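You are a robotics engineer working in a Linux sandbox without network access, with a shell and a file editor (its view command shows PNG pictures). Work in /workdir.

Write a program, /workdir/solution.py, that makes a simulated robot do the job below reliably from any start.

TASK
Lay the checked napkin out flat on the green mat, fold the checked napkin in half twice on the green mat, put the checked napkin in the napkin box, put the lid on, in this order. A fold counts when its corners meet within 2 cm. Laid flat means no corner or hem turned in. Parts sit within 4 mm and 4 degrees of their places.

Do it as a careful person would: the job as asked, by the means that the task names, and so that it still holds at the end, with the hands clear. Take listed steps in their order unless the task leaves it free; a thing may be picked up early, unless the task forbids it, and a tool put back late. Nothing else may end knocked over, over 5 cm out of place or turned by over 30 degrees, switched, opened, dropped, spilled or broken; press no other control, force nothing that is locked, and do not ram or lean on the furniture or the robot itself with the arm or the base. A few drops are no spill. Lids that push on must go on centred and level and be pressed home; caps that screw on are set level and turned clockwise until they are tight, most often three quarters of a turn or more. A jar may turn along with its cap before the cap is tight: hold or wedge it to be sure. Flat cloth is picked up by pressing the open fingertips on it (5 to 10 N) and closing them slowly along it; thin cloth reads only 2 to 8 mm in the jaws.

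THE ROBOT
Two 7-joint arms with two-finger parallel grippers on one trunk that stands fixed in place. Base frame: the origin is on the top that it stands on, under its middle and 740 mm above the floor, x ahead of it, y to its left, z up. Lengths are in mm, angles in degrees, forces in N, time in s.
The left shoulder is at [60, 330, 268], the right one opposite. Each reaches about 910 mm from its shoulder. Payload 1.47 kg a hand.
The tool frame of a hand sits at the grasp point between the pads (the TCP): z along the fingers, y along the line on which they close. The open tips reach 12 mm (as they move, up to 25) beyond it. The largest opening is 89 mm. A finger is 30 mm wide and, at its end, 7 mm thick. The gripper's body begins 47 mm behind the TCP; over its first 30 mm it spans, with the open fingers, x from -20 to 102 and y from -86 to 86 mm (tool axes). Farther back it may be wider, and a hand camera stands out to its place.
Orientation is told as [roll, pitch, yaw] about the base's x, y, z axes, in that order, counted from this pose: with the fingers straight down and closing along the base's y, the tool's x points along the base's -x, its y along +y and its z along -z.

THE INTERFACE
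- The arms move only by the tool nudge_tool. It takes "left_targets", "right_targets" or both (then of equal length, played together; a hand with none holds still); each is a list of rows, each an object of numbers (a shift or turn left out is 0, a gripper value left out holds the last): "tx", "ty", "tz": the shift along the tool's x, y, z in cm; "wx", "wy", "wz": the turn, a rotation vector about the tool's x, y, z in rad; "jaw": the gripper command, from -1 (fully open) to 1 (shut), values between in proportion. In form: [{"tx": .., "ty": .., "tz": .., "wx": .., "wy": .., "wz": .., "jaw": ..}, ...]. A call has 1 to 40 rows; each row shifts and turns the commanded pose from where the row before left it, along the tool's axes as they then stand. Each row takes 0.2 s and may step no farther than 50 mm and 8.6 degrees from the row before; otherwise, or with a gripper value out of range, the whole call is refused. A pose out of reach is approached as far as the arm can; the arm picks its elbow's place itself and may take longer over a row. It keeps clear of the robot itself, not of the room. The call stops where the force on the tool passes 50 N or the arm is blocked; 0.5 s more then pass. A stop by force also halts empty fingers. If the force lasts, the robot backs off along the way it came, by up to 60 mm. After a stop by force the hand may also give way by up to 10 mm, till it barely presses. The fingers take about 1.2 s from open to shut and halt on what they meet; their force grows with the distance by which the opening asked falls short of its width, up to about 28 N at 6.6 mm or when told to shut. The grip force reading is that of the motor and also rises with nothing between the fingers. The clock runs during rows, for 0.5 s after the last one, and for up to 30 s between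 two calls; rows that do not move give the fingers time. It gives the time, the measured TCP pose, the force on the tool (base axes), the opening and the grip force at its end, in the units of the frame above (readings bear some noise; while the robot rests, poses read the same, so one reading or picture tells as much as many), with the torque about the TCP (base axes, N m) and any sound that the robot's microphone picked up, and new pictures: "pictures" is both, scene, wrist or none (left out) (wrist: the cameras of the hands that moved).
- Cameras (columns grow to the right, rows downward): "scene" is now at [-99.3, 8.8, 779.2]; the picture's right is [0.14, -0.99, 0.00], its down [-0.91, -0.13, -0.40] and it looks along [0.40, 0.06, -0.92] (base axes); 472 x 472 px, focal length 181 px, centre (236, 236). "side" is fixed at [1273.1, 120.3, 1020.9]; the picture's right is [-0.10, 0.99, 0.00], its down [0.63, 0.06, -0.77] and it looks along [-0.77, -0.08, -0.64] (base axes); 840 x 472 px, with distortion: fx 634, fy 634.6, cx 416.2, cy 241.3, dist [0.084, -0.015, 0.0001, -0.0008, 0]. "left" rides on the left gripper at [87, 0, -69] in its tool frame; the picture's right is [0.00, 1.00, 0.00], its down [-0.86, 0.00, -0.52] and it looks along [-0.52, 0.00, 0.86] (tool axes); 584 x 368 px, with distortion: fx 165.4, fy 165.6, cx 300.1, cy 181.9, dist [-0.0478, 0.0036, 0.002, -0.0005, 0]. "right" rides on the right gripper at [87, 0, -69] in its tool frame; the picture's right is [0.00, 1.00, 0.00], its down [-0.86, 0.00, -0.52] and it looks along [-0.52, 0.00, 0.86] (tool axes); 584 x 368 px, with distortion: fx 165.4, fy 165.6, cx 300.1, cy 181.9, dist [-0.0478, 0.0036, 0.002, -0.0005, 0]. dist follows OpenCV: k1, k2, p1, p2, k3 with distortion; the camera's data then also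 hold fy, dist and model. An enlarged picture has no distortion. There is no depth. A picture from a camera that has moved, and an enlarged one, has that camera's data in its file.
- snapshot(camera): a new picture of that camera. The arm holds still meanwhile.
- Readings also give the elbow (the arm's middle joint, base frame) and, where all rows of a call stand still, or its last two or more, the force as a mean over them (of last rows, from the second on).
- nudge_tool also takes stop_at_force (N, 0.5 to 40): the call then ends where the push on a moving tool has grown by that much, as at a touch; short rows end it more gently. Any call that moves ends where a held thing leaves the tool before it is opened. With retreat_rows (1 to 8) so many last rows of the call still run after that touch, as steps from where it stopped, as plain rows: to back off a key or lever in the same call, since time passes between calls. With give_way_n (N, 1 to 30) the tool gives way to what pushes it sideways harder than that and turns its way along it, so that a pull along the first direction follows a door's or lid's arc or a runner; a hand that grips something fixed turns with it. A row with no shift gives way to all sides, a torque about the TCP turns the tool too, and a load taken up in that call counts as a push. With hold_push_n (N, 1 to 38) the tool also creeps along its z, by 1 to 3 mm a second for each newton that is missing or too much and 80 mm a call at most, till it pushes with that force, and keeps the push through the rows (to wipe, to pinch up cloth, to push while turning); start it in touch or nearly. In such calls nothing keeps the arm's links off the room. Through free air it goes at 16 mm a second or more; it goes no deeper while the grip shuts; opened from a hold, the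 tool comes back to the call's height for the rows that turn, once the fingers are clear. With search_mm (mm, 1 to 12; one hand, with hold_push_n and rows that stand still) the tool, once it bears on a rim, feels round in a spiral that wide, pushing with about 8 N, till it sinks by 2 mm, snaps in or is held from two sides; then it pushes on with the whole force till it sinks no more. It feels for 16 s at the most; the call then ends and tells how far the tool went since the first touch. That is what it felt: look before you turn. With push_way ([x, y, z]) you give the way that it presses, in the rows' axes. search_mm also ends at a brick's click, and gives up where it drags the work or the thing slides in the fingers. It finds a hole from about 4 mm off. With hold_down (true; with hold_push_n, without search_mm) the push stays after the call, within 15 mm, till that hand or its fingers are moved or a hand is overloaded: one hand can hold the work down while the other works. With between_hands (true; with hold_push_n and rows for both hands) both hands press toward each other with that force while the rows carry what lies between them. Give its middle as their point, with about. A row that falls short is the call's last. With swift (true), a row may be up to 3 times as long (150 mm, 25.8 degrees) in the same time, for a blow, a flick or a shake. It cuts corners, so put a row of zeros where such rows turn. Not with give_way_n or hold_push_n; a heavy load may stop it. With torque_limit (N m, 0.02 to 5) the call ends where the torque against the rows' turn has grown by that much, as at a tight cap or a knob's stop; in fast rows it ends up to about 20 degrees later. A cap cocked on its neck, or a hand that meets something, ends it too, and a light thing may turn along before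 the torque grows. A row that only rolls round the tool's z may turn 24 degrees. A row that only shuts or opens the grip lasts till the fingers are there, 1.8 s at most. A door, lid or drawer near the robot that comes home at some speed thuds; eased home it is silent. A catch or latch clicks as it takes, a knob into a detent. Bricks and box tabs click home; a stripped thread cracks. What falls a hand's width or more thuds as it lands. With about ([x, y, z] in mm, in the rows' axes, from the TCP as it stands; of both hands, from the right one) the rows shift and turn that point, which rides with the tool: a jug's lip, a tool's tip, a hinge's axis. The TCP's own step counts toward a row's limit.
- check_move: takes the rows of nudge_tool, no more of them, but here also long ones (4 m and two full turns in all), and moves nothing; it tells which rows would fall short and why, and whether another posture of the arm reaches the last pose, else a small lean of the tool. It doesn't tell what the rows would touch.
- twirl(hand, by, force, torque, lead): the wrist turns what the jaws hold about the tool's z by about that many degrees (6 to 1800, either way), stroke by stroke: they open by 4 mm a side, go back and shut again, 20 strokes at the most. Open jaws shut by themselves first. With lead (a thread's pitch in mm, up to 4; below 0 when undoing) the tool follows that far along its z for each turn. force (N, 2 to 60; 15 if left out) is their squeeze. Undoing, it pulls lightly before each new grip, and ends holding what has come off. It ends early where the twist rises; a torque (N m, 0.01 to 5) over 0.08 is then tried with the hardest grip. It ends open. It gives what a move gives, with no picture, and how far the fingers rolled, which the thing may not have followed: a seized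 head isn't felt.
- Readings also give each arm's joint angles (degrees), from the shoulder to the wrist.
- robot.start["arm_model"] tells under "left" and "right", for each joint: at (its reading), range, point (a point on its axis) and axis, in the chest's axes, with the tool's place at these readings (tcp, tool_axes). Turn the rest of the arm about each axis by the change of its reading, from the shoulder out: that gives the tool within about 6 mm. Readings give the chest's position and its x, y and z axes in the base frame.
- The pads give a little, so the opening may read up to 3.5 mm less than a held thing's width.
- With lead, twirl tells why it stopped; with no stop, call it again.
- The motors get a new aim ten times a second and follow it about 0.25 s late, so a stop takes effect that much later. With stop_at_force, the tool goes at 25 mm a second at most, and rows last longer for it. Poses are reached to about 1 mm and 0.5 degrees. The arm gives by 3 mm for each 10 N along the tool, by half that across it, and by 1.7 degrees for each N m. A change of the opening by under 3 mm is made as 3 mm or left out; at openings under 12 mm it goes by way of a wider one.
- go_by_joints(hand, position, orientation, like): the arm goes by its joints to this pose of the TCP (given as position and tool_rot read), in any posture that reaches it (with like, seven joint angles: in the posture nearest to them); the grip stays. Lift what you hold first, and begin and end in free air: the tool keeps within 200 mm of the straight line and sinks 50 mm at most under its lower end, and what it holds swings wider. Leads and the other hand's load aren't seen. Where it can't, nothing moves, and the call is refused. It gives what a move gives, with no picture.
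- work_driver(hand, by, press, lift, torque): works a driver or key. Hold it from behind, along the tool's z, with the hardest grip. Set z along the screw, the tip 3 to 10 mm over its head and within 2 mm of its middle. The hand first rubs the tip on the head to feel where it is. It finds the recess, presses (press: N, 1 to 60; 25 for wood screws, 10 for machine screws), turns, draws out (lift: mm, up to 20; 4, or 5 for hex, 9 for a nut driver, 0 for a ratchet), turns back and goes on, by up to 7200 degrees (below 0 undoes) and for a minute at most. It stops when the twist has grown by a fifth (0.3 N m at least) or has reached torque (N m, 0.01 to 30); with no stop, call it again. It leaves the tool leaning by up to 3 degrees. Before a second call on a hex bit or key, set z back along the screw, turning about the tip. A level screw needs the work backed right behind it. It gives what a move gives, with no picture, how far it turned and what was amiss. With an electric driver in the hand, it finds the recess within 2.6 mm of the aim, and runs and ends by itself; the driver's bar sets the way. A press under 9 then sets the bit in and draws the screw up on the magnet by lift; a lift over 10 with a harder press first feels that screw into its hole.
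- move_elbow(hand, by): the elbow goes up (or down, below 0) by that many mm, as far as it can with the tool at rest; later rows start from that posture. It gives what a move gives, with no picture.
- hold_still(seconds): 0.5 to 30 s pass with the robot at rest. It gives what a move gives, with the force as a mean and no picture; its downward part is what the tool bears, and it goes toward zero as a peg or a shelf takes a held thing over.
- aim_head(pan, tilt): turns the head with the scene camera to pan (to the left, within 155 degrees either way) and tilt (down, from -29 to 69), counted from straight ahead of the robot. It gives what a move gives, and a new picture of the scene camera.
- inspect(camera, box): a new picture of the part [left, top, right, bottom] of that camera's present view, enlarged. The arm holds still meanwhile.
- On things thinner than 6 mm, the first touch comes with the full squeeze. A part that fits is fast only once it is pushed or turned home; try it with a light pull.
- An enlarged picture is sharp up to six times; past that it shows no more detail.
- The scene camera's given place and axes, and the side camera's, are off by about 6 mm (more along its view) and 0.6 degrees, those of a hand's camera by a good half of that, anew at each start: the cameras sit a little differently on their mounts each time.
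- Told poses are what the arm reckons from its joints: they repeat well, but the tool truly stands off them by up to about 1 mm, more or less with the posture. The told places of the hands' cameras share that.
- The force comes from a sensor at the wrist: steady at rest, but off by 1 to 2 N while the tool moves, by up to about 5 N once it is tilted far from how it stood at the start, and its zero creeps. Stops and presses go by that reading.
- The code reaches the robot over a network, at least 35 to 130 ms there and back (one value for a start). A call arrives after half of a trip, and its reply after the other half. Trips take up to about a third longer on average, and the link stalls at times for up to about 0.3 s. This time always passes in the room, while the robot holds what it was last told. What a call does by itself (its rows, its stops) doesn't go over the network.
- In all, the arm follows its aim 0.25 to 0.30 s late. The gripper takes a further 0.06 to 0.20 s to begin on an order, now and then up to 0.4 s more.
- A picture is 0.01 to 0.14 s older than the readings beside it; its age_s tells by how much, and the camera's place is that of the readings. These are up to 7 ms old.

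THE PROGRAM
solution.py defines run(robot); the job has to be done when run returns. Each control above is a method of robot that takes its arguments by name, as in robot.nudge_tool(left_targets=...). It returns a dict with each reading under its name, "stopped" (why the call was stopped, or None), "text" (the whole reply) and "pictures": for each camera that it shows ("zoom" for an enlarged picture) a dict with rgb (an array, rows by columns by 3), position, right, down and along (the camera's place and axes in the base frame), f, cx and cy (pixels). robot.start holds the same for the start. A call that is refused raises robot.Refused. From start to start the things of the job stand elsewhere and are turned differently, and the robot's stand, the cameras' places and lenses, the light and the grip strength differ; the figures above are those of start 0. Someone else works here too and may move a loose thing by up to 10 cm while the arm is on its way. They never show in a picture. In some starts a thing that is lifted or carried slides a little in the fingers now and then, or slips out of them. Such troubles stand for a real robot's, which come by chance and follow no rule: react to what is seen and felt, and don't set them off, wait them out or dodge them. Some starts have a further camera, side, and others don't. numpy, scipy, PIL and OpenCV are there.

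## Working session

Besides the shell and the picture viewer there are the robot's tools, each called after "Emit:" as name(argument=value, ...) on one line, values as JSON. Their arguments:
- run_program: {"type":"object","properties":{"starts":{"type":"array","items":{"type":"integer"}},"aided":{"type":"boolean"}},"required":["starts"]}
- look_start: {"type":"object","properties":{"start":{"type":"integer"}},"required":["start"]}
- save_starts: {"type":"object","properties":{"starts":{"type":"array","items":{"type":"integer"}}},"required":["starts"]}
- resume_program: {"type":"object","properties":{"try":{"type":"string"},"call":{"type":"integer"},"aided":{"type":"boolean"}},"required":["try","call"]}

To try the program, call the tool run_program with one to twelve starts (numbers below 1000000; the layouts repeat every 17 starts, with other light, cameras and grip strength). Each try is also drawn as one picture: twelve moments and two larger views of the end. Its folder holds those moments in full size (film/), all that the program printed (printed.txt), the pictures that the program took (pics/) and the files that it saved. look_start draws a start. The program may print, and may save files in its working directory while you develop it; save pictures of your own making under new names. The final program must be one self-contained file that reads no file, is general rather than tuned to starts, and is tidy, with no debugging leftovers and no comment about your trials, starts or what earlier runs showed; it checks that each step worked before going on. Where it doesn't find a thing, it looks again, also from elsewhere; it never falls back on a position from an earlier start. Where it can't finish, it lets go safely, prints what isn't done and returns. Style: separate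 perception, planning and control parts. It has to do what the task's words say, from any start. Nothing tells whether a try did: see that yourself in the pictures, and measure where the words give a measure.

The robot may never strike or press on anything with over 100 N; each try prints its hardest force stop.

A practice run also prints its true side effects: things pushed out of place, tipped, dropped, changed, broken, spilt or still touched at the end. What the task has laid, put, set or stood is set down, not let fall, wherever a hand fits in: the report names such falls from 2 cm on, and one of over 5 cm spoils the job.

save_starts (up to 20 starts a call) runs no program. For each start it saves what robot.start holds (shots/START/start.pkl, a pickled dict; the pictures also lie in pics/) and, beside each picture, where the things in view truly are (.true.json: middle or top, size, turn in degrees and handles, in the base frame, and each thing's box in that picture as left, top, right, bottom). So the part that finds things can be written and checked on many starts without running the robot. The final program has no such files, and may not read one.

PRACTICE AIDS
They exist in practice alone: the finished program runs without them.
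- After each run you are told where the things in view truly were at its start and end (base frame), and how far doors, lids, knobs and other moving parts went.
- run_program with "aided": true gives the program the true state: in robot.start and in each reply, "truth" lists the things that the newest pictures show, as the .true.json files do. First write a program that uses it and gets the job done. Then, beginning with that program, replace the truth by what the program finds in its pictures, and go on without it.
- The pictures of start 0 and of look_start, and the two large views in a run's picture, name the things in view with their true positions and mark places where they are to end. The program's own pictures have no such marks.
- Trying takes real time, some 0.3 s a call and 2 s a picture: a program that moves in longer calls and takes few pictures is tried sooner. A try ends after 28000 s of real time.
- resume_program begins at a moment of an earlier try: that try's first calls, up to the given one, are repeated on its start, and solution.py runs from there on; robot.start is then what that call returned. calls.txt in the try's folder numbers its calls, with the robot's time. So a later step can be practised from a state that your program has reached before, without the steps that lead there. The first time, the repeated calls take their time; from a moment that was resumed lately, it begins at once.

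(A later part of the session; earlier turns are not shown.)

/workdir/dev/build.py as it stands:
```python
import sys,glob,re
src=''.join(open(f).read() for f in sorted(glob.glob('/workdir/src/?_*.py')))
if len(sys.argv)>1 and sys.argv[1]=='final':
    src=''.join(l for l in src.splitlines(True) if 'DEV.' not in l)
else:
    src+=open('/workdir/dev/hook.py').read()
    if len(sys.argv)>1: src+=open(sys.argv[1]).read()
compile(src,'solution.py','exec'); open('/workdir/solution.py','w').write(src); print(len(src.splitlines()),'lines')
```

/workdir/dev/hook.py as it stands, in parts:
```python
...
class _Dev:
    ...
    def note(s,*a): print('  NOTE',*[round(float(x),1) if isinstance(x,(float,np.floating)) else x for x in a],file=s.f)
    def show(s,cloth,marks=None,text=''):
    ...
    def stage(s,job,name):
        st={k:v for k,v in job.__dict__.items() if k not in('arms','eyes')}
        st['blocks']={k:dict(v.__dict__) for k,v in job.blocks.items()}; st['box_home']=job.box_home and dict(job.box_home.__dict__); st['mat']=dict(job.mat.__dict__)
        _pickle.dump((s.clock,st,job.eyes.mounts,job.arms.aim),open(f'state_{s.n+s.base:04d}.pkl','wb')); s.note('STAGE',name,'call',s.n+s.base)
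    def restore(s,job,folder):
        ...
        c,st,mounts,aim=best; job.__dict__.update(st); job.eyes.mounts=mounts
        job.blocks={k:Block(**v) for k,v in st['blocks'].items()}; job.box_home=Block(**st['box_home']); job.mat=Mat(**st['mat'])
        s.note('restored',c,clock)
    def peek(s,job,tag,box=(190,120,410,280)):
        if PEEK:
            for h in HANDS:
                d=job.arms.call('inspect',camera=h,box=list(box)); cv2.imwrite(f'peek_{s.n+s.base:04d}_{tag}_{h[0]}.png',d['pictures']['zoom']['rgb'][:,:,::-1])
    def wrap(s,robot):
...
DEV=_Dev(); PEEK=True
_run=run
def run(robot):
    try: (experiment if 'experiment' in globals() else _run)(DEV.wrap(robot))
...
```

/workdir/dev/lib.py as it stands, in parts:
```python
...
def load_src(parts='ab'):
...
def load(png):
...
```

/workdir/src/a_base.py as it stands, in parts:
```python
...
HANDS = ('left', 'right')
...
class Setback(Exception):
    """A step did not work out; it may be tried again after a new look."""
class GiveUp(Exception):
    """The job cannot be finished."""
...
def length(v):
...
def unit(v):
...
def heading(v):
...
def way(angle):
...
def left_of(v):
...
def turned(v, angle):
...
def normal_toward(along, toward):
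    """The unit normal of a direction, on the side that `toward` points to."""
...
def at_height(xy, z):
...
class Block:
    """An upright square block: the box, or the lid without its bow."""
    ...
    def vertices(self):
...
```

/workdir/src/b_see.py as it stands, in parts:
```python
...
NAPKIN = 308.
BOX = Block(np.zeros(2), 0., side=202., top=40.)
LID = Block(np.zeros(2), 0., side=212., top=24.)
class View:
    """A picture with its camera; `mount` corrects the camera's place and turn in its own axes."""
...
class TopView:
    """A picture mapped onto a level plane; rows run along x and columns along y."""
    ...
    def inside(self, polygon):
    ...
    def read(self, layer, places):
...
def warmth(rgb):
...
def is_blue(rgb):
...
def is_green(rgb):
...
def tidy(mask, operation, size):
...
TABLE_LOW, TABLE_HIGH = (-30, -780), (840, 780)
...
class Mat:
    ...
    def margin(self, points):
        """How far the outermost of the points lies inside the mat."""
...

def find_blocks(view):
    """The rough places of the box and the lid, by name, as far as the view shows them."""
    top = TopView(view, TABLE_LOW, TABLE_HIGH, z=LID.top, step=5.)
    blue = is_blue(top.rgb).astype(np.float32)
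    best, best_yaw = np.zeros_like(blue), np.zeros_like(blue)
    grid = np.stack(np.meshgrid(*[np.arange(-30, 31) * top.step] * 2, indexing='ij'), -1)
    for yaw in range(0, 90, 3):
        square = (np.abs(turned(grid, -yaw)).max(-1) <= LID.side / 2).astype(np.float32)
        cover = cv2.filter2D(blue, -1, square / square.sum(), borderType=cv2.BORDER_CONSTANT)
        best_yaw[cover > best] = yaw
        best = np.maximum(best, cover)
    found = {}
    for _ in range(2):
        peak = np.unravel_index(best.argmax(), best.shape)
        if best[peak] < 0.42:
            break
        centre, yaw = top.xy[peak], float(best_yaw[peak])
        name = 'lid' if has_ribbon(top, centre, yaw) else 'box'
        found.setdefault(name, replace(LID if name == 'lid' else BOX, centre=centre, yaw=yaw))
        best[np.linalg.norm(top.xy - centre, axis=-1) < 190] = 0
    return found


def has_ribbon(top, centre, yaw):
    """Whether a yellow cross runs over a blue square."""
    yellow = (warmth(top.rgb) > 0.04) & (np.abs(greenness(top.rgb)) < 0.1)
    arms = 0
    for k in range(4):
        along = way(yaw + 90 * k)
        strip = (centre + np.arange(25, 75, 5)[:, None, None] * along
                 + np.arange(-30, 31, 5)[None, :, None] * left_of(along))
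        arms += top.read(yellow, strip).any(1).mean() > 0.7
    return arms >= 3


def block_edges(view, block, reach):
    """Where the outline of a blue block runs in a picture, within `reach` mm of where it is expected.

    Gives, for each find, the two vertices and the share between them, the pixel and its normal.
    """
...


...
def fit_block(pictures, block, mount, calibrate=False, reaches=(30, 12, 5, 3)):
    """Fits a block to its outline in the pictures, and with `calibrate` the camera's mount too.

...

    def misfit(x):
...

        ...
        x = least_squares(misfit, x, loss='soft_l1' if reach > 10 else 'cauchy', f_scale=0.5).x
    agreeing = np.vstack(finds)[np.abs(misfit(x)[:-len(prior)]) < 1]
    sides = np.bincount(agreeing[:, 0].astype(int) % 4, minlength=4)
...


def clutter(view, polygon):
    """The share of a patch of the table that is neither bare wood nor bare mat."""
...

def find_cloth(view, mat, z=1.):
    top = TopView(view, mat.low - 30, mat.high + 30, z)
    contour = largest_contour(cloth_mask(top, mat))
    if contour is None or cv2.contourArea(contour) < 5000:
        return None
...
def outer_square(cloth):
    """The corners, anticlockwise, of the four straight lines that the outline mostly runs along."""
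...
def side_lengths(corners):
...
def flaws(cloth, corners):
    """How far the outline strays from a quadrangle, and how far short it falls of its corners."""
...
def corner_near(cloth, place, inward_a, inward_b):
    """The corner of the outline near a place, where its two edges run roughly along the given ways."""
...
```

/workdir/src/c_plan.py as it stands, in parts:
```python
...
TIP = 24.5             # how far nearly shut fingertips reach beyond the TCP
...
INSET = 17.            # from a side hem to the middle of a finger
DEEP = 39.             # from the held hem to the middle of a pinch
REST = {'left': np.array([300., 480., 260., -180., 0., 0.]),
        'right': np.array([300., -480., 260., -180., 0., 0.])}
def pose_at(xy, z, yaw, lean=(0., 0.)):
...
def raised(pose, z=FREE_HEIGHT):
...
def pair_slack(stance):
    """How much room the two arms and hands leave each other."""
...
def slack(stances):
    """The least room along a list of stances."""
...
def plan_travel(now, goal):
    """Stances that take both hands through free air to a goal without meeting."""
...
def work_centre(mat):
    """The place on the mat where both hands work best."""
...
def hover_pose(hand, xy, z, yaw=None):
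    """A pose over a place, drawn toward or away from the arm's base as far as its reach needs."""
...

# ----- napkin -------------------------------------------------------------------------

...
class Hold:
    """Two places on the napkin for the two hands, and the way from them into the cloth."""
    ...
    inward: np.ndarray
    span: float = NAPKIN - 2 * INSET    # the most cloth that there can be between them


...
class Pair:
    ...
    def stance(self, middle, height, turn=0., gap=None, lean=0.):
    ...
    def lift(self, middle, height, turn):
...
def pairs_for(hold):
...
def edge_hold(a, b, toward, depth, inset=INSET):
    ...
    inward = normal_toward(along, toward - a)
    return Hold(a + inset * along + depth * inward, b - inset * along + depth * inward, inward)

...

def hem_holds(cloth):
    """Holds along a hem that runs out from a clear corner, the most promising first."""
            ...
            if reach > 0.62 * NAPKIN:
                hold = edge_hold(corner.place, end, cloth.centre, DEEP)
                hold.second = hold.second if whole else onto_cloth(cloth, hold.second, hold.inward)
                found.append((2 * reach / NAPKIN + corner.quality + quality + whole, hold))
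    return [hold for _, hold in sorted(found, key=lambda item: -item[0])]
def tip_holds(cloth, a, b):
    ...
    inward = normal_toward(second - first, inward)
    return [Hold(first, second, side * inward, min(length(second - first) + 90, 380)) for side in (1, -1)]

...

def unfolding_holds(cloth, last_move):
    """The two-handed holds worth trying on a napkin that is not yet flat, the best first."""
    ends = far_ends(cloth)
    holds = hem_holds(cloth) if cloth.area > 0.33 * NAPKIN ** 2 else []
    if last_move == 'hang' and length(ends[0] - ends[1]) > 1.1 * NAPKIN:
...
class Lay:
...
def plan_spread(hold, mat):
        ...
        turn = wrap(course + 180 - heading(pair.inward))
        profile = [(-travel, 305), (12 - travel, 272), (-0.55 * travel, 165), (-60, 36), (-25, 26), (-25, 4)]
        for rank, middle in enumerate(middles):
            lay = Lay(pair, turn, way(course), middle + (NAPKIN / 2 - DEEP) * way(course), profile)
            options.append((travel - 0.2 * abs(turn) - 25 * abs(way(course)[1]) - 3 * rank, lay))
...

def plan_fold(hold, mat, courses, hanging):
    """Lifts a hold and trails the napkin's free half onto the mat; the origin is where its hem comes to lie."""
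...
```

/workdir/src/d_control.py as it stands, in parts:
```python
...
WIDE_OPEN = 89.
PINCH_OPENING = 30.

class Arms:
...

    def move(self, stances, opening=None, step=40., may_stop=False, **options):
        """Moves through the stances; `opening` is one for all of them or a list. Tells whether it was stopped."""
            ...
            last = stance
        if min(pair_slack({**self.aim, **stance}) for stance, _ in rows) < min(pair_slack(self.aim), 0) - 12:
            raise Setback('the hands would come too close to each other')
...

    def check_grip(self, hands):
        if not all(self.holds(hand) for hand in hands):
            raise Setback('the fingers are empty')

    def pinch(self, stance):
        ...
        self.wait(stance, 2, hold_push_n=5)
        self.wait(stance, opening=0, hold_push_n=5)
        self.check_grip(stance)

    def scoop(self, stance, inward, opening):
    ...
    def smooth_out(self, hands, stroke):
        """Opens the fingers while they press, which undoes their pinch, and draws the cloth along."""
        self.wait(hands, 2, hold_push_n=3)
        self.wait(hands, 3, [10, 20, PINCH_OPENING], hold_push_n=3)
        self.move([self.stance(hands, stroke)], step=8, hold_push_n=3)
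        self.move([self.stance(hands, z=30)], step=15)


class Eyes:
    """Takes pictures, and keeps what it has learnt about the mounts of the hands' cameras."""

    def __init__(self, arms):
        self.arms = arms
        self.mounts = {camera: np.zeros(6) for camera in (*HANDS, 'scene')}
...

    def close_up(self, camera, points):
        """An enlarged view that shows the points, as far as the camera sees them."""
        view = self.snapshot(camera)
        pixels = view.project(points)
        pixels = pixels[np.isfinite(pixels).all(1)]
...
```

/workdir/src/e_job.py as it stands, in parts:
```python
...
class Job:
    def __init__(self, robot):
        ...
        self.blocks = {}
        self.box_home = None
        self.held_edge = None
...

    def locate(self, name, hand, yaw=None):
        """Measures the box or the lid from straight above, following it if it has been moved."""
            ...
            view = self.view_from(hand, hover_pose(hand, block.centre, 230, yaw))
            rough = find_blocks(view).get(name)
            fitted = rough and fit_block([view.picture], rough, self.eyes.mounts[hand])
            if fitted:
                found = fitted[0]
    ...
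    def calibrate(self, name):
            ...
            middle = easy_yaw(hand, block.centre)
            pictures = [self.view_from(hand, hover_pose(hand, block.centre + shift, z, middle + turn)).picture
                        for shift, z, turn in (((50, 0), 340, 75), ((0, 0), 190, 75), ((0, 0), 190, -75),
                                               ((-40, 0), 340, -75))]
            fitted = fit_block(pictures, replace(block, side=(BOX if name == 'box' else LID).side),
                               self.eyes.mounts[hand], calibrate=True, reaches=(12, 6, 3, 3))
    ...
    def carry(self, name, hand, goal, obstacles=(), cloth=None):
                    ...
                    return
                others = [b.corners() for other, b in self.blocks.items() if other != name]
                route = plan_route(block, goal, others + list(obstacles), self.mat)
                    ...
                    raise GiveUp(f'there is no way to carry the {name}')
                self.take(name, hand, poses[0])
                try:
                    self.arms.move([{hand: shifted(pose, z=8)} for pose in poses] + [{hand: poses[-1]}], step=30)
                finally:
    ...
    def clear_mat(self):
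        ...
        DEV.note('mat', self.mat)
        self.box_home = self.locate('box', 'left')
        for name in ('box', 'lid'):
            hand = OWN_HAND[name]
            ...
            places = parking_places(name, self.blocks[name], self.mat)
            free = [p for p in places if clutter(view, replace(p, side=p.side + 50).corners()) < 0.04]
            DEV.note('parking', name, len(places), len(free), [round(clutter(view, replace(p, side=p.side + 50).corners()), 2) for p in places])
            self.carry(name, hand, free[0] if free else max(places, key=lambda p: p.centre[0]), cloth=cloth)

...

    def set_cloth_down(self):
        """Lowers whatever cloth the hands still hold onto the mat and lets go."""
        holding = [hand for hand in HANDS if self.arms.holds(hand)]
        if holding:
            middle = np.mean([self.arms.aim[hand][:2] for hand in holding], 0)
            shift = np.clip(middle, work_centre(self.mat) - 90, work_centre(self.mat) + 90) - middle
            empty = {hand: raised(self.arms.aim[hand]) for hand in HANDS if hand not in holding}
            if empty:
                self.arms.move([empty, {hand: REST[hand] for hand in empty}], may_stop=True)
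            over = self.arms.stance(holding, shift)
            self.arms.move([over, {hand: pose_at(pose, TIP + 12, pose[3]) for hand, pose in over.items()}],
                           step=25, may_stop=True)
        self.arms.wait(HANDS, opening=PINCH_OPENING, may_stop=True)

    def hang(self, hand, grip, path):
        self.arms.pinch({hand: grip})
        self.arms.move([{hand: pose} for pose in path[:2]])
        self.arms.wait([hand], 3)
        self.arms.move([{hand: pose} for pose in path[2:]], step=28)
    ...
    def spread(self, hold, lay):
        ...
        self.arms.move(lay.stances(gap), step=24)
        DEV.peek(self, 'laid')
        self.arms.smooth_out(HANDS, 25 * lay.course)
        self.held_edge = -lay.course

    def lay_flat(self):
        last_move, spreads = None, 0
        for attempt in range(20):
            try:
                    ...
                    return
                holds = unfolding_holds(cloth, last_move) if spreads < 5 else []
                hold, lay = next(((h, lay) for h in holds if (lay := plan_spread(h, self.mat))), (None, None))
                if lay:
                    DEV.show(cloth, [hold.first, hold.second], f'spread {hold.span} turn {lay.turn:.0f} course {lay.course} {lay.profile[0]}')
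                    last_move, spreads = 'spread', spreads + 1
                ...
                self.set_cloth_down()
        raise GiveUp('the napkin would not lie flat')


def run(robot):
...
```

View /workdir/v/m.png

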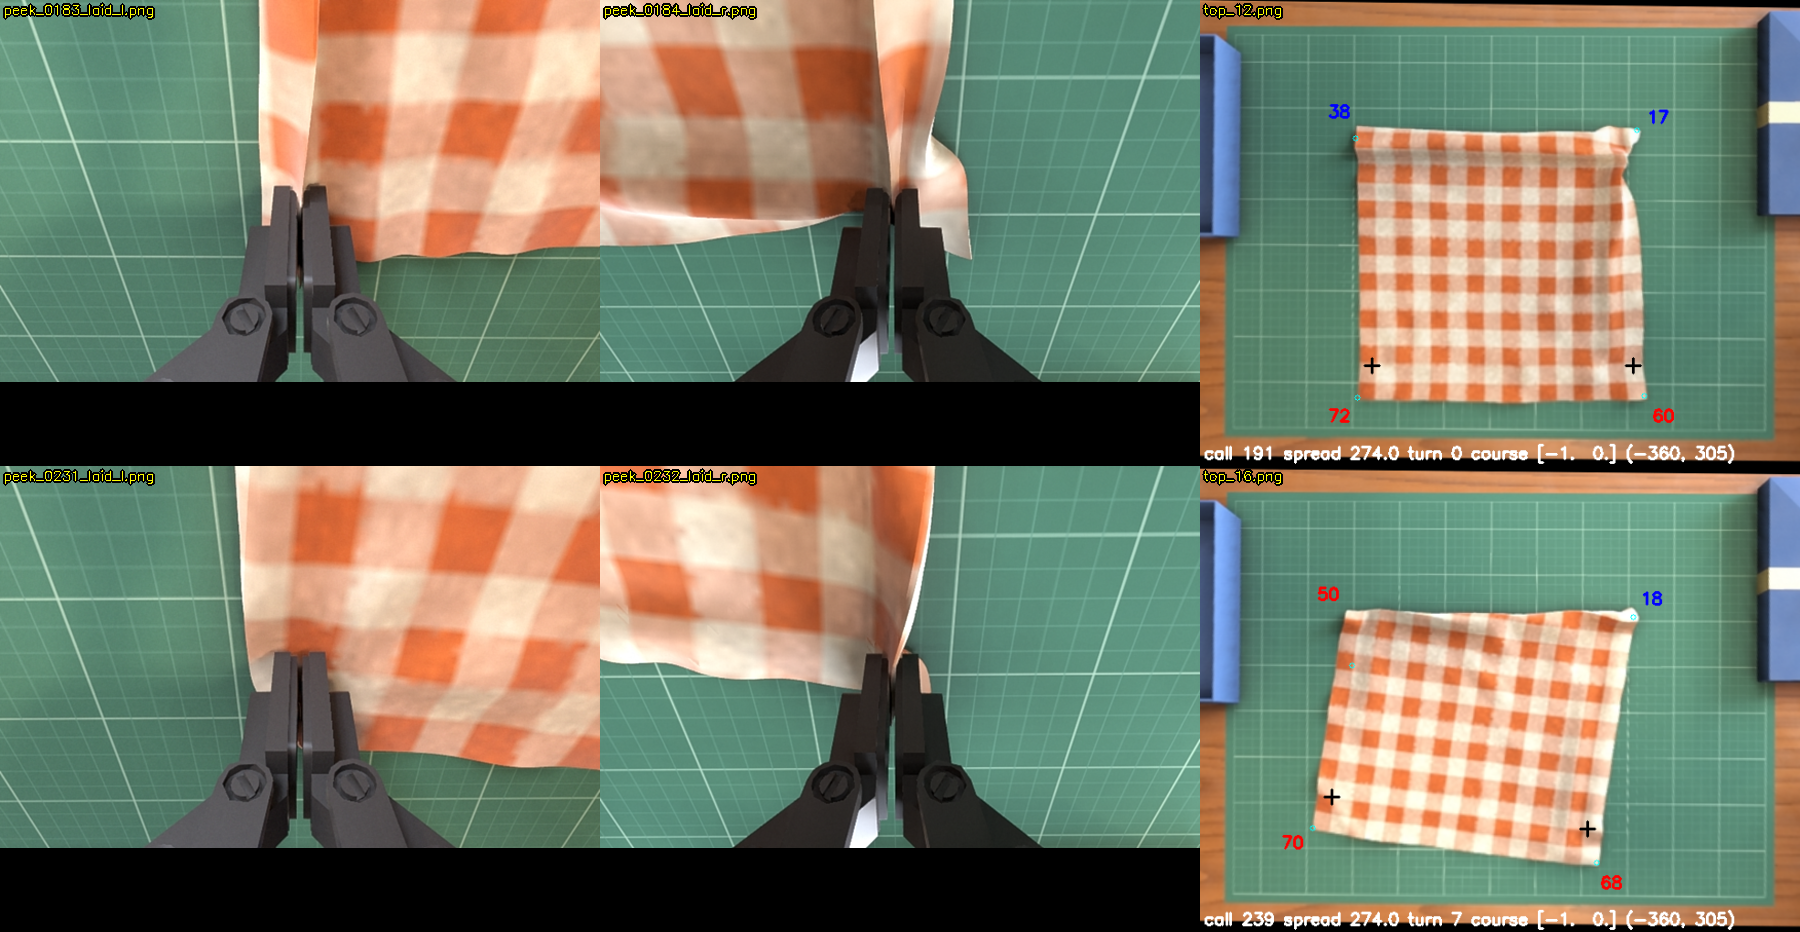

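```bash
cd /workdir; cat > dev/ed.py <<'EOF'
class Ed:
    def __init__(s,name):
        import glob; s.p=glob.glob(f'/workdir/src/{name}_*.py')[0]; s.s=open(s.p).read()
    def rep(s,a,b):
        assert s.s.count(a)==1,(s.s.count(a),a); s.s=s.s.replace(a,b); return s
    def between(s,a,b,new):
        i=s.s.index(a); j=s.s.index(b,i+1) if b else len(s.s); s.s=s.s[:i]+new+s.s[j:]; return s
    def save(s): open(s.p,'w').write(s.s)
EOF
cat > /tmp/e1.py <<'EOF'
import sys; sys.path.insert(0,'/workdir/dev')
from ed import Ed
e=Ed('b')
e.between("def find_blocks","def block_edges",'''def find_blocks(view):
    """The rough places of the box and the lid, by name, as far as the view shows them."""
    top = TopView(view, TABLE_LOW, TABLE_HIGH, z=LID.top + 6, step=4.)
    blue = is_blue(top.rgb).astype(np.float32)
    best, best_yaw = np.zeros_like(blue), np.zeros_like(blue)
    grid = np.stack(np.meshgrid(*[np.arange(-46, 47) * top.step] * 2, indexing='ij'), -1)
    for yaw in range(0, 90, 3):
        out = np.abs(turned(grid, -yaw)).max(-1)
        rim, around = (out > 84) & (out < 105), (out > 109) & (out < 128)
        pattern = (rim / rim.sum() - 0.5 * around / around.sum()).astype(np.float32)
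        match = cv2.filter2D(blue, -1, pattern, borderType=cv2.BORDER_CONSTANT)
        best_yaw[match > best] = yaw
        best = np.maximum(best, match)
    found = {}
    for _ in range(2):
        peak = np.unravel_index(best.argmax(), best.shape)
        if best[peak] < 0.42:
            break
        centre, yaw = top.xy[peak], float(best_yaw[peak])
        name = 'lid' if has_ribbon(top, centre, yaw) else 'box'
        found.setdefault(name, replace(LID if name == 'lid' else BOX, centre=centre, yaw=yaw))
        best[np.linalg.norm(top.xy - centre, axis=-1) < 190] = 0
    return found


def has_ribbon(top, centre, yaw):
    """Whether a bright cross runs over a blue square."""
    blue = is_blue(top.rgb)
    bright = ~blue & ~is_green(top.rgb) & (top.rgb.sum(-1) > 120)
    runs, offsets = np.arange(30, 80, 4)[:, None, None], np.arange(-28, 29, 4)[None, :, None]
    arms = fields = 0
    for along in (way(yaw + 90 * k) for k in range(4)):
        arms += top.read(bright, centre + runs * along + offsets * left_of(along)).any(1).mean() > 0.7
        fields += top.read(blue, centre + (48 + offsets / 3) * (along + left_of(along))).mean() > 0.7
    return arms >= 3 and fields >= 2


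''')
e.between("def clutter","# ----- napkin",'''def clutter(view, polygon, ignored):
    """The share of a patch of the table, outside an ignored one, on which something is seen to stand."""
    top = TopView(view, polygon.min(0), polygon.max(0), step=5.)
    patch = top.inside(polygon) & ~top.inside(ignored) & (top.rgb.sum(-1) > 200)
    bare = tidy((warmth(top.rgb) > 0.05) | is_green(top.rgb), cv2.MORPH_CLOSE, 3)
    return float((patch & ~bare).sum() / top.inside(polygon).sum())


''')
e.rep('''def find_cloth(view, mat, z=1.):
    top = TopView(view, mat.low - 30, mat.high + 30, z)
''','''def find_cloth(view, mat, z=1., window=None):
    top = TopView(view, *(window or (mat.low - 30, mat.high + 30)), z)
''')
e.rep("cv2.contourArea(contour) < 5000","cv2.contourArea(contour) < 2500")
e.rep("np.abs(misfit(x)[:-len(prior)]) < 1]","np.abs(misfit(x)[:-len(prior)]) < 1.5]")
e.save()

e=Ed('c')
e.rep("DEEP = 39.             # from the held hem to the middle of a pinch","DEEP, SHALLOW = 39., 15.    # from the held hem to the middle of a pinch")
e.rep("""    span: float = NAPKIN - 2 * INSET    # the most cloth that there can be between them
""","""    depth: float = DEEP                 # how far they lie from the edge
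    span: float = NAPKIN - 2 * INSET    # the most cloth that there can be between them
""")
e.rep("b - inset * along + depth * inward, inward)","b - inset * along + depth * inward, inward, depth)")
e.rep("Hold(first, second, side * inward, min(","Hold(first, second, side * inward, DEEP, min(")
e.rep("def hem_holds(cloth):","def hem_holds(cloth, held_edge):")
e.rep("edge_hold(corner.place, end, cloth.centre, DEEP)","edge_hold(corner.place, end, cloth.centre, SHALLOW if whole else DEEP)")
e.rep("""                found.append((2 * reach / NAPKIN + corner.quality + quality + whole, hold))""",
"""                again = whole and held_edge is not None and hold.inward @ held_edge > 0.8
                found.append((2 * reach / NAPKIN + corner.quality + quality + whole + 0.6 * again, hold))""")
e.rep("def unfolding_holds(cloth, last_move):","def unfolding_holds(cloth, last_move, held_edge):")
e.rep("hem_holds(cloth) if","hem_holds(cloth, held_edge) if")
e.rep("""        profile = [(-travel, 305), (12 - travel, 272), (-0.55 * travel, 165), (-60, 36), (-25, 26), (-25, 4)]
""","""        profile = [(-travel, 325 - hold.depth), (12 - travel, 295 - hold.depth), (-0.55 * travel, 165),
                   (-65, 30), (-30, hold.depth - 10), (-25, 3)]
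""")
e.rep("middle + (NAPKIN / 2 - DEEP) * way(course)","middle + (NAPKIN / 2 - hold.depth) * way(course)")
e.between("def plan_fold",None,'''def plan_fold(holds, mat, courses, hanging):
    """Lifts a hold and trails the napkin's free half onto the mat; the origin is where its hem comes to lie."""
    profile = [(-35, hanging + 24), (-25, hanging + 6), (65, hanging - 42), (170, hanging - NAPKIN / 2 + 7)]
    options = []
    for rank, hold in enumerate(holds):
        for pair, course, dx, dy in itertools.product(pairs_for(hold), courses, (0, -30, 30), (0, 45, -45, 80)):
            turn = wrap(course - heading(pair.inward))
            middle = work_centre(mat) + [dx, dy]
            quarters = np.array([[1, 1], [1, -1], [-1, 1], [-1, -1]]) * [NAPKIN / 4, pair.gap / 2 + INSET]
            if mat.margin(middle + turned(quarters, course)) > 22:
                cost = 100 * rank + 0.1 * length([dx, dy]) + 0.1 * abs(turn) + abs(wrap(course, 90))
                options.append((cost, Lay(pair, turn, way(course), middle - NAPKIN / 4 * way(course), profile)))
    for _, lay in sorted(options, key=lambda option: option[0]):
        landings = [lay.pair.stance(lay.origin + run * lay.course, 0, lay.turn) for run in (-10, 60)]
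        if slack(lay.stances() + landings) > 3 and slack(lay.lift()) >= 0:
            return lay
    return None


def edge_holds(corners, depth, inset=INSET):
    """The holds on the four edges of a napkin that lies square."""
    return [edge_hold(a, b, corners.mean(0), depth, inset) for a, b in zip(corners, np.roll(corners, -1, 0))]


def plan_landing(lay, lower, offset):
    """Stances that bring the held edge back from the end of a lay onto the lower corners."""
    course = normal_toward(lower[0] - lower[1], lay.course)
    run, height = lay.profile[-1]
    start, end = lay.origin + run * lay.course, np.mean(lower, 0) + offset * course
    skew = wrap(heading(course) - heading(lay.course))
    return [lay.pair.stance(start + share * (end - start), z, lay.turn + min(1.5 * share, 1) * skew)
            for share, z in ((0.55, 0.535 * height), (0.92, 18), (1, 4))]
''')
e.save()

e=Ed('d')
e.rep("PINCH_OPENING = 30.","PINCH_OPENING = 26.")
e.rep("""        self.wait(stance, opening=0, hold_push_n=5)
        self.check_grip(stance)
""","""        self.wait(stance, 5, [22, 18, 15, 12, 0])
        self.check_grip(stance)
""")
e.rep("""    def check_grip(self, hands):
""","""    def check_grip(self, hands):
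        if not all(self.holds(hand) for hand in hands):
            self.wait(hands, 3, 0)
""")
e.rep("may_stop=False, **options):","may_stop=False, guarded=True, **options):")
e.rep("        if min(pair_slack({**self.aim","        if guarded and min(pair_slack({**self.aim")
e.rep("""        self.wait(hands, 2, hold_push_n=3)
        self.wait(hands, 3, [10, 20, PINCH_OPENING], hold_push_n=3)
        self.move([self.stance(hands, stroke)], step=8, hold_push_n=3)
        self.move([self.stance(hands, z=30)], step=15)
""","""        self.wait(hands, 2, hold_push_n=3)
        self.move([self.stance(hands)] * 3 + [self.stance(hands, stroke), self.stance(hands, stroke, 30)],
                  [12, 19, PINCH_OPENING, None, None], step=8)

    def let_fall_outward(self, inward):
        \"\"\"Opens both hands by their outer fingers alone, so that the held hem falls outward, and rises.\"\"\"
        openings = [12., 20., 28., 28.]
        self.move([self.stance(HANDS, -inward * o / 2) for o in openings], openings)
        DEV.peek(self, 'open')
        self.move([self.stance(HANDS, z=45)], step=15)
""")
e.save()

e=Ed('e')
e.between("            rough = find_blocks(view).get(name)","            if fitted:",'''            rough = find_blocks(view).get(name)
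            fitted = rough and fit_block([self.picture_of(rough, hand, view)], rough, self.eyes.mounts[hand])
''')
e.rep("""    def locate(self""","""    def picture_of(self, block, hand, view):
        return self.eyes.close_up(hand, replace(block, side=block.side + 50).vertices(), view).picture

    def locate(self""")
e.rep("""            pictures = [self.view_from(hand, hover_pose(hand, block.centre + shift, z, middle + turn)).picture
                        for shift, z, turn in (((50, 0), 340, 75), ((0, 0), 190, 75), ((0, 0), 190, -75),
                                               ((-40, 0), 340, -75))]
""","""            poses = [hover_pose(hand, block.centre + shift, z, middle + turn) for shift, z, turn in
                     (((50, 0), 340, 75), ((0, 0), 190, 75), ((0, 0), 190, -75), ((-40, 0), 340, -75))]
            pictures = [self.picture_of(block, hand, self.view_from(hand, pose)) for pose in poses]
""")
e.between("            free = [p for p in places","            self.carry(name, hand, free",'''            own = replace(self.blocks[name], side=260).corners()
            free = [p for p in places if clutter(view, replace(p, side=p.side + 50).corners(), own) < 0.03]
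            DEV.note('parking', name, [round(clutter(view, replace(p, side=p.side + 50).corners(), own), 2) for p in places])
''')
e.rep("        self.box_home = self.locate('box', 'left')\n","")
e.rep("""                others = [b.corners()""","""                self.homes.setdefault(name, block) if False else None
                others = [b.corners()""")
e.rep("""                self.homes.setdefault(name, block) if False else None
""","")
e.rep("""                self.take(name, hand, poses[0])
                try:""","""                self.take(name, hand, poses[0])
                self.homes.setdefault(name, block)
                try:""")
e.rep("self.box_home = None","self.homes = {}")
e.between("    def set_cloth_down","    def hang",'''    def set_cloth_down(self):
        """Lowers whatever cloth the hands still hold onto the mat and lets go."""
        arms, anyway = self.arms, dict(may_stop=True, guarded=False)
        holding = [hand for hand in HANDS if arms.opening(hand) < 12 and arms.holds(hand) and arms.aim[hand][2] > 45]
        empty = [hand for hand in HANDS if hand not in holding]
        if empty:
            arms.wait(empty, 2, PINCH_OPENING, **anyway)
            arms.move([{hand: raised(arms.aim[hand]) for hand in empty}], **anyway)
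        if holding:
            if empty:
                arms.move(plan_travel(arms.aim, {**arms.aim, empty[0]: REST[empty[0]]}), **anyway)
            middle = np.mean([arms.aim[hand][:2] for hand in holding], 0)
            shift = np.clip(middle, work_centre(self.mat) - 70, work_centre(self.mat) + 70) - middle
            over = arms.stance(holding, shift)
            arms.move([over, {hand: pose_at(pose, TIP + 12, pose[3]) for hand, pose in over.items()}], step=25, **anyway)
            arms.wait(holding, 2, PINCH_OPENING, **anyway)

''')
e.rep("DEV.peek(self, 'laid')","DEV.peek(self.arms, 'laid', hold.depth == SHALLOW)")
e.rep("self.held_edge = -lay.course","self.held_edge = -lay.course if hold.depth == SHALLOW else None")
e.rep("unfolding_holds(cloth, last_move) if spreads < 5","unfolding_holds(cloth, last_move, self.held_edge) if spreads < 7")
e.rep("for attempt in range(20):","for attempt in range(10):")
e.rep("f'spread {hold.span} turn {lay.turn:.0f} course {lay.course} {lay.profile[0]}'","f'spread {hold.depth} {hold.span:.0f} turn {lay.turn:.0f} {heading(lay.course):.0f} {lay.profile[0][0]}'")
e.between("def run(robot):",None,'''    # ----- folding --------------------------------------------------------------------

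    def lower_corners(self, lay):
        """The corners of the half that lies on the mat, each seen by the hand that will come down on it."""
        corners = []
        for hand, pose in lay.pair.stance(lay.origin, 0, lay.turn, lay.pair.gap + 2 * INSET).items():
            place, window = pose[:2], np.array([[-1, -1], [1, 1], [-1, 1], [1, -1]]) * 95 + pose[:2]
            cloth = find_cloth(self.eyes.close_up(hand, at_height(window, 0)), self.mat, window=tuple(window[:2]))
            corner = cloth and corner_near(cloth, place, lay.course, unit(lay.origin - place))
            DEV.show(cloth) if cloth else None
            DEV.note('lower', hand, corner, 'planned', place)
            if corner is None:
                raise Setback('a lower corner is not to be seen')
            corners.append(corner)
        return corners

    def fold_over(self, lay, offset):
        """With the edge in hand, trails the free half onto the mat and lays the edge onto its corners."""
        self.arms.move(lay.lift(), step=35)
        self.arms.wait(HANDS, 4)
        self.arms.move(lay.stances(), step=18)
        lower = self.lower_corners(lay)
        self.arms.move(plan_landing(lay, lower, offset), step=15)
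        DEV.peek(self.arms, 'landed')
        self.arms.let_fall_outward(normal_toward(lower[0] - lower[1], lay.course))
        self.held_edge = lay.course

    def fold_once(self):
        holds = sorted(edge_holds(self.corners, SHALLOW),
                       key=lambda hold: 0 if self.held_edge is None else -hold.inward @ self.held_edge)
        lay = plan_fold(holds, self.mat, (90, -90, 80, 100, -80, -100), NAPKIN - SHALLOW - 12)
        if lay is None:
            raise Setback('no edge of the flat napkin is within reach')
        DEV.note('fold1', lay.turn, lay.course, lay.origin, lay.pair)
        self.arms.pinch(lay.pair.stance(lay.pair.middle, 0))
        self.fold_over(lay, 13)
        cloth = self.survey()
        self.corners = outer_square(cloth)
        DEV.note('FOLD1', side_lengths(self.corners), flaws(cloth, self.corners))
        DEV.stage(self, 'folded once')

    def fold_again(self):
        inset = (side_lengths(self.corners).min() - NARROW_GAP) / 2
        holds = [hold for hold in edge_holds(self.corners, BITE - 1.5, inset) if length(hold.first - hold.second) < 200]
        lay = plan_fold(holds, self.mat, (0, 180), NAPKIN - BITE)
        if lay is None:
            raise Setback('no end of the folded napkin is within reach')
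        DEV.note('fold2', lay.turn, lay.course, lay.origin, lay.pair)
        pair = lay.pair
        self.arms.scoop(pair.stance(pair.middle - pair.inward * (SCOOP_OPENING - 3) / 2, 0, lean=-3.5),
                        pair.inward, SCOOP_OPENING)
        self.fold_over(lay, 15)
        cloth = self.survey()
        self.corners = outer_square(cloth)
        DEV.note('FOLD2', side_lengths(self.corners), flaws(cloth, self.corners))
        DEV.stage(self, 'folded twice')


def run(robot):
    job = Job(robot)
    job.clear_mat()
    job.lay_flat()
    job.fold_once()
    job.fold_again()
''')
e.rep("""        raise GiveUp('the napkin would not lie flat')

""","""        raise GiveUp('the napkin would not lie flat')
""")
e.save()
e=Ed('c'); e.rep("REST = {","""BITE = 28.             # from an edge to the finger that pins it while it is scooped up
NARROW_GAP = 121.      # the least distance between the hands when their cameras point outward
REST = {""").save()
e=Ed('d'); e.rep("PINCH_OPENING = 26.\n","PINCH_OPENING = 26.\nSCOOP_OPENING = 35.\n")
e.rep("""    def close_up(self, camera, points):
        \"\"\"An enlarged view that shows the points, as far as the camera sees them.\"\"\"
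        view = self.snapshot(camera)
""","""    def close_up(self, camera, points, view=None):
        \"\"\"An enlarged view that shows the points, as far as the camera's present view has them.\"\"\"
        view = view or self.snapshot(camera)
""").save()
s=open('/workdir/dev/hook.py').read()
s=s.replace("st['box_home']=job.box_home and dict(job.box_home.__dict__)","st['homes']={k:dict(v.__dict__) for k,v in job.homes.items()}").replace("job.box_home=Block(**st['box_home'])","job.homes={k:Block(**v) for k,v in st.get('homes',{}).items()}")
s=s.replace("def peek(s,job,tag,box=(190,120,410,280)):\n        if PEEK:","def peek(s,arms,tag,on=True,box=(210,130,390,270)):\n        if PEEK and on:").replace("d=job.arms.call('inspect'","d=arms.call('inspect'")
open('/workdir/dev/hook.py','w').write(s)
EOF
python3 /tmp/e1.py && python3 dev/build.py && cd dev && sed -i '/^ims=\[\]/,$d' t1.py && python3 t1.py | sed 's/array//g' | cut -c1-140; cat > t4.py <<'EOF'
from lib import *
S=load_src()
for f in ['020_start4/pics/021_right','020_start7/pics/037_left','020_start7/pics/041_left','020_start4/pics/009_left']:
    p=load('/workdir/runs/'+f+'.png'); B=S.find_blocks(S.View(p)); print(f,{k:(b.centre,b.yaw) for k,b in B.items()})
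    b=B['lid' if 'right' in f else 'box']; r=S.fit_block([p],b,np.zeros(6)); print('   ',r and r[0])
EOF
python3 t4.py
```

```text
1448 lines
0 mat [3.5 4. ] [447. 594.] box (([1., 2.]), 1.0) lid (([ 3., 18.]), -6.0)
1 mat [ 2.5 10.5] [441. 591.] box (([2., 4.]), 2.0) lid (([-4., 17.]), -1.0)
2 mat [ 1. -2.] [444. 588.] box (([-10.,  -3.]), 2.0) lid (([-4.,  5.]), 0.0)
3 mat [  9. -12.] [450. 600.] box (([ 1., -8.]), -1.0) lid (([ 6., -8.]), -1.0)
4 mat [ 5. 10.] [444. 588.] box (([ 2., 10.]), 1.0) lid (([-2., 17.]), -1.0)
5 mat [13.  -2.5] [444. 591.] box (([ 8., -9.]), 0.0) lid (([2., 6.]), -1.0)
6 mat [12.5  3. ] [447. 594.] box (([10.,  2.]), 0.0) lid (([ 4., 14.]), -1.0)
7 mat [-1.  -1.5] [444. 591.] box (([-6., -7.]), -2.0) lid (([-9.,  7.]), -2.0)
8 mat [-1.5  0.5] [441. 591.] box (([-3., -1.]), 1.0) lid (([-8., 11.]), -1.0)
9 mat [-12. -10.] [438. 588.] box (([-11.,  -9.]), 0.0) lid (([-16.,   0.]), 0.0)
10 mat [-8.5  8.5] [435. 579.] box (([-8.,  0.]), -1.0) lid (([-13.,  20.]), 0.0)
11 mat [ -3.5 -16.5] [441. 591.] box (([ -8., -19.]), 0.0) lid (([-8., -8.]), 0.0)
12 mat [-13.    0.5] [444. 597.] box (([-14.,  -3.]), 0.0) lid (([-20.,   9.]), -1.0)
13 mat [5.5 2. ] [453. 600.] box (([9., 5.]), 0.0) lid (([-8.,  8.]), 1.0)
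14 mat [ -7. -12.] [438. 588.] box (([ -9., -15.]), 0.0) lid (([-13.,   2.]), 0.0)
15 mat [-1.5  2. ] [441. 594.] box (([-3., -1.]), 1.0) lid (([-8., 14.]), 1.0)
16 mat [-15.  -7.] [438. 588.] box (([-16., -13.]), -1.0) lid (([-24.,   8.]), 1.0)
020_start4/pics/021_right {'lid': (array([ 282., -208.]), 78.0)}
    Block(centre=array([ 280. , -211.8]), yaw=np.float64(78.79585640282794), side=np.float64(213.55908752451333), top=24.0, foot=0.0)
020_start7/pics/037_left {'box': (array([514., 260.]), 81.0)}
    Block(centre=array([519. , 260.6]), yaw=np.float64(79.97117038554158), side=np.float64(198.75579887987405), top=40.0, foot=0.0)
020_start7/pics/041_left {'box': (array([514., 260.]), 81.0)}
    Block(centre=array([518.7, 260.6]), yaw=np.float64(79.87823872520381), side=np.float64(198.67246134967266), top=40.0, foot=0.0)
020_start4/pics/009_left {'box': (array([286., 308.]), 81.0)}
    Block(centre=array([290.8, 307.5]), yaw=np.float64(80.29075903572796), side=np.float64(201.66303738068365), top=40.0, foot=0.0)
```

```bash
cd /workdir; wc -l src/*.py solution.py; ls runs | tail -20; cat src/a_base.py
```

```text
   108 src/a_base.py
   418 src/b_see.py
   412 src/c_plan.py
   176 src/d_control.py
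   271 src/e_job.py
  1448 solution.py
  2833 total
006_start3
007_start3
008_start3
009_start7
010_start3
011_start3
012_start3
013_start3
014_start3
015_start3
016_start3
017_start3
018_start3
019_start3
020_start0
020_start14
020_start15
020_start3
020_start4
020_start7
"""Lays a napkin out flat, folds it twice, puts it in its box and puts the lid on.

The file has five parts: geometry, perception, planning, control and the job itself.
Lengths are in mm, angles in degrees, forces in N; places are in the robot's base frame.
"""
import itertools
from dataclasses import dataclass, field, replace

import cv2
import numpy as np
from scipy.optimize import least_squares
from scipy.spatial.transform import Rotation

HANDS = ('left', 'right')
SHOULDER = {'left': np.array([60., 330.]), 'right': np.array([60., -330.])}
UP = np.array([0., 0., 1.])


class Setback(Exception):
    """A step did not work out; it may be tried again after a new look."""


class GiveUp(Exception):
    """The job cannot be finished."""


# ======================================================================================
# Geometry
# ======================================================================================

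def length(v):
    return float(np.linalg.norm(v))


def unit(v):
    return np.asarray(v, float) / max(length(v), 1e-9)


def heading(v):
    return float(np.degrees(np.arctan2(v[1], v[0])))


def way(angle):
    return np.array([np.cos(np.radians(angle)), np.sin(np.radians(angle))])


def left_of(v):
    return np.array([-v[1], v[0]])


def wrap(angle, period=360):
    return (angle + period / 2) % period - period / 2


def turned(v, angle):
    c, s = way(angle)
    return np.asarray(v) @ np.array([[c, s], [-s, c]])


def normal_toward(along, toward):
    """The unit normal of a direction, on the side that `toward` points to."""
    normal = left_of(unit(along))
    return normal if normal @ toward >= 0 else -normal


def at_height(xy, z):
    xy = np.asarray(xy, float)
    return np.concatenate([xy, np.full(xy.shape[:-1] + (1,), float(z))], -1)


def distance_to_segment(points, a, b):
    share = np.clip((points - a) @ (b - a) / max((b - a) @ (b - a), 1e-9), 0, 1)
    return np.linalg.norm(points - a - np.multiply.outer(share, b - a), axis=-1)


def fit_line(points):
    """A point on the line through the points, its way from first to last, and the scatter."""
    middle = points.mean(0)
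    along = np.linalg.svd(points - middle, full_matrices=False)[2][0]
    along = along if along @ (points[-1] - points[0]) >= 0 else -along
    return middle, along, float(np.std((points - middle) @ left_of(along)))


def crossing(point_a, way_a, point_b, way_b):
    steps = np.linalg.lstsq(np.stack([way_a, -way_b], 1), point_b - point_a, rcond=None)[0]
    return point_a + steps[0] * way_a


def gap_between(a, b):
    """How far two convex polygons are apart at least; below zero where they overlap."""
    normals = [left_of(unit(q - p)) for shape in (a, b) for p, q in zip(shape, np.roll(shape, 1, 0))]
    return max(max((a @ n).min() - (b @ n).max(), (b @ n).min() - (a @ n).max()) for n in normals)


@dataclass
class Block:
    """An upright square block: the box, or the lid without its bow."""
    centre: np.ndarray
    yaw: float
    side: float
    top: float
    foot: float = 0.

    def corners(self):
        return self.centre + np.array([way(self.yaw + 45 + 90 * k) for k in range(4)]) * self.side / 2 ** .5

    def vertices(self):
        return np.vstack([at_height(self.corners(), self.foot), at_height(self.corners(), self.top)])
```

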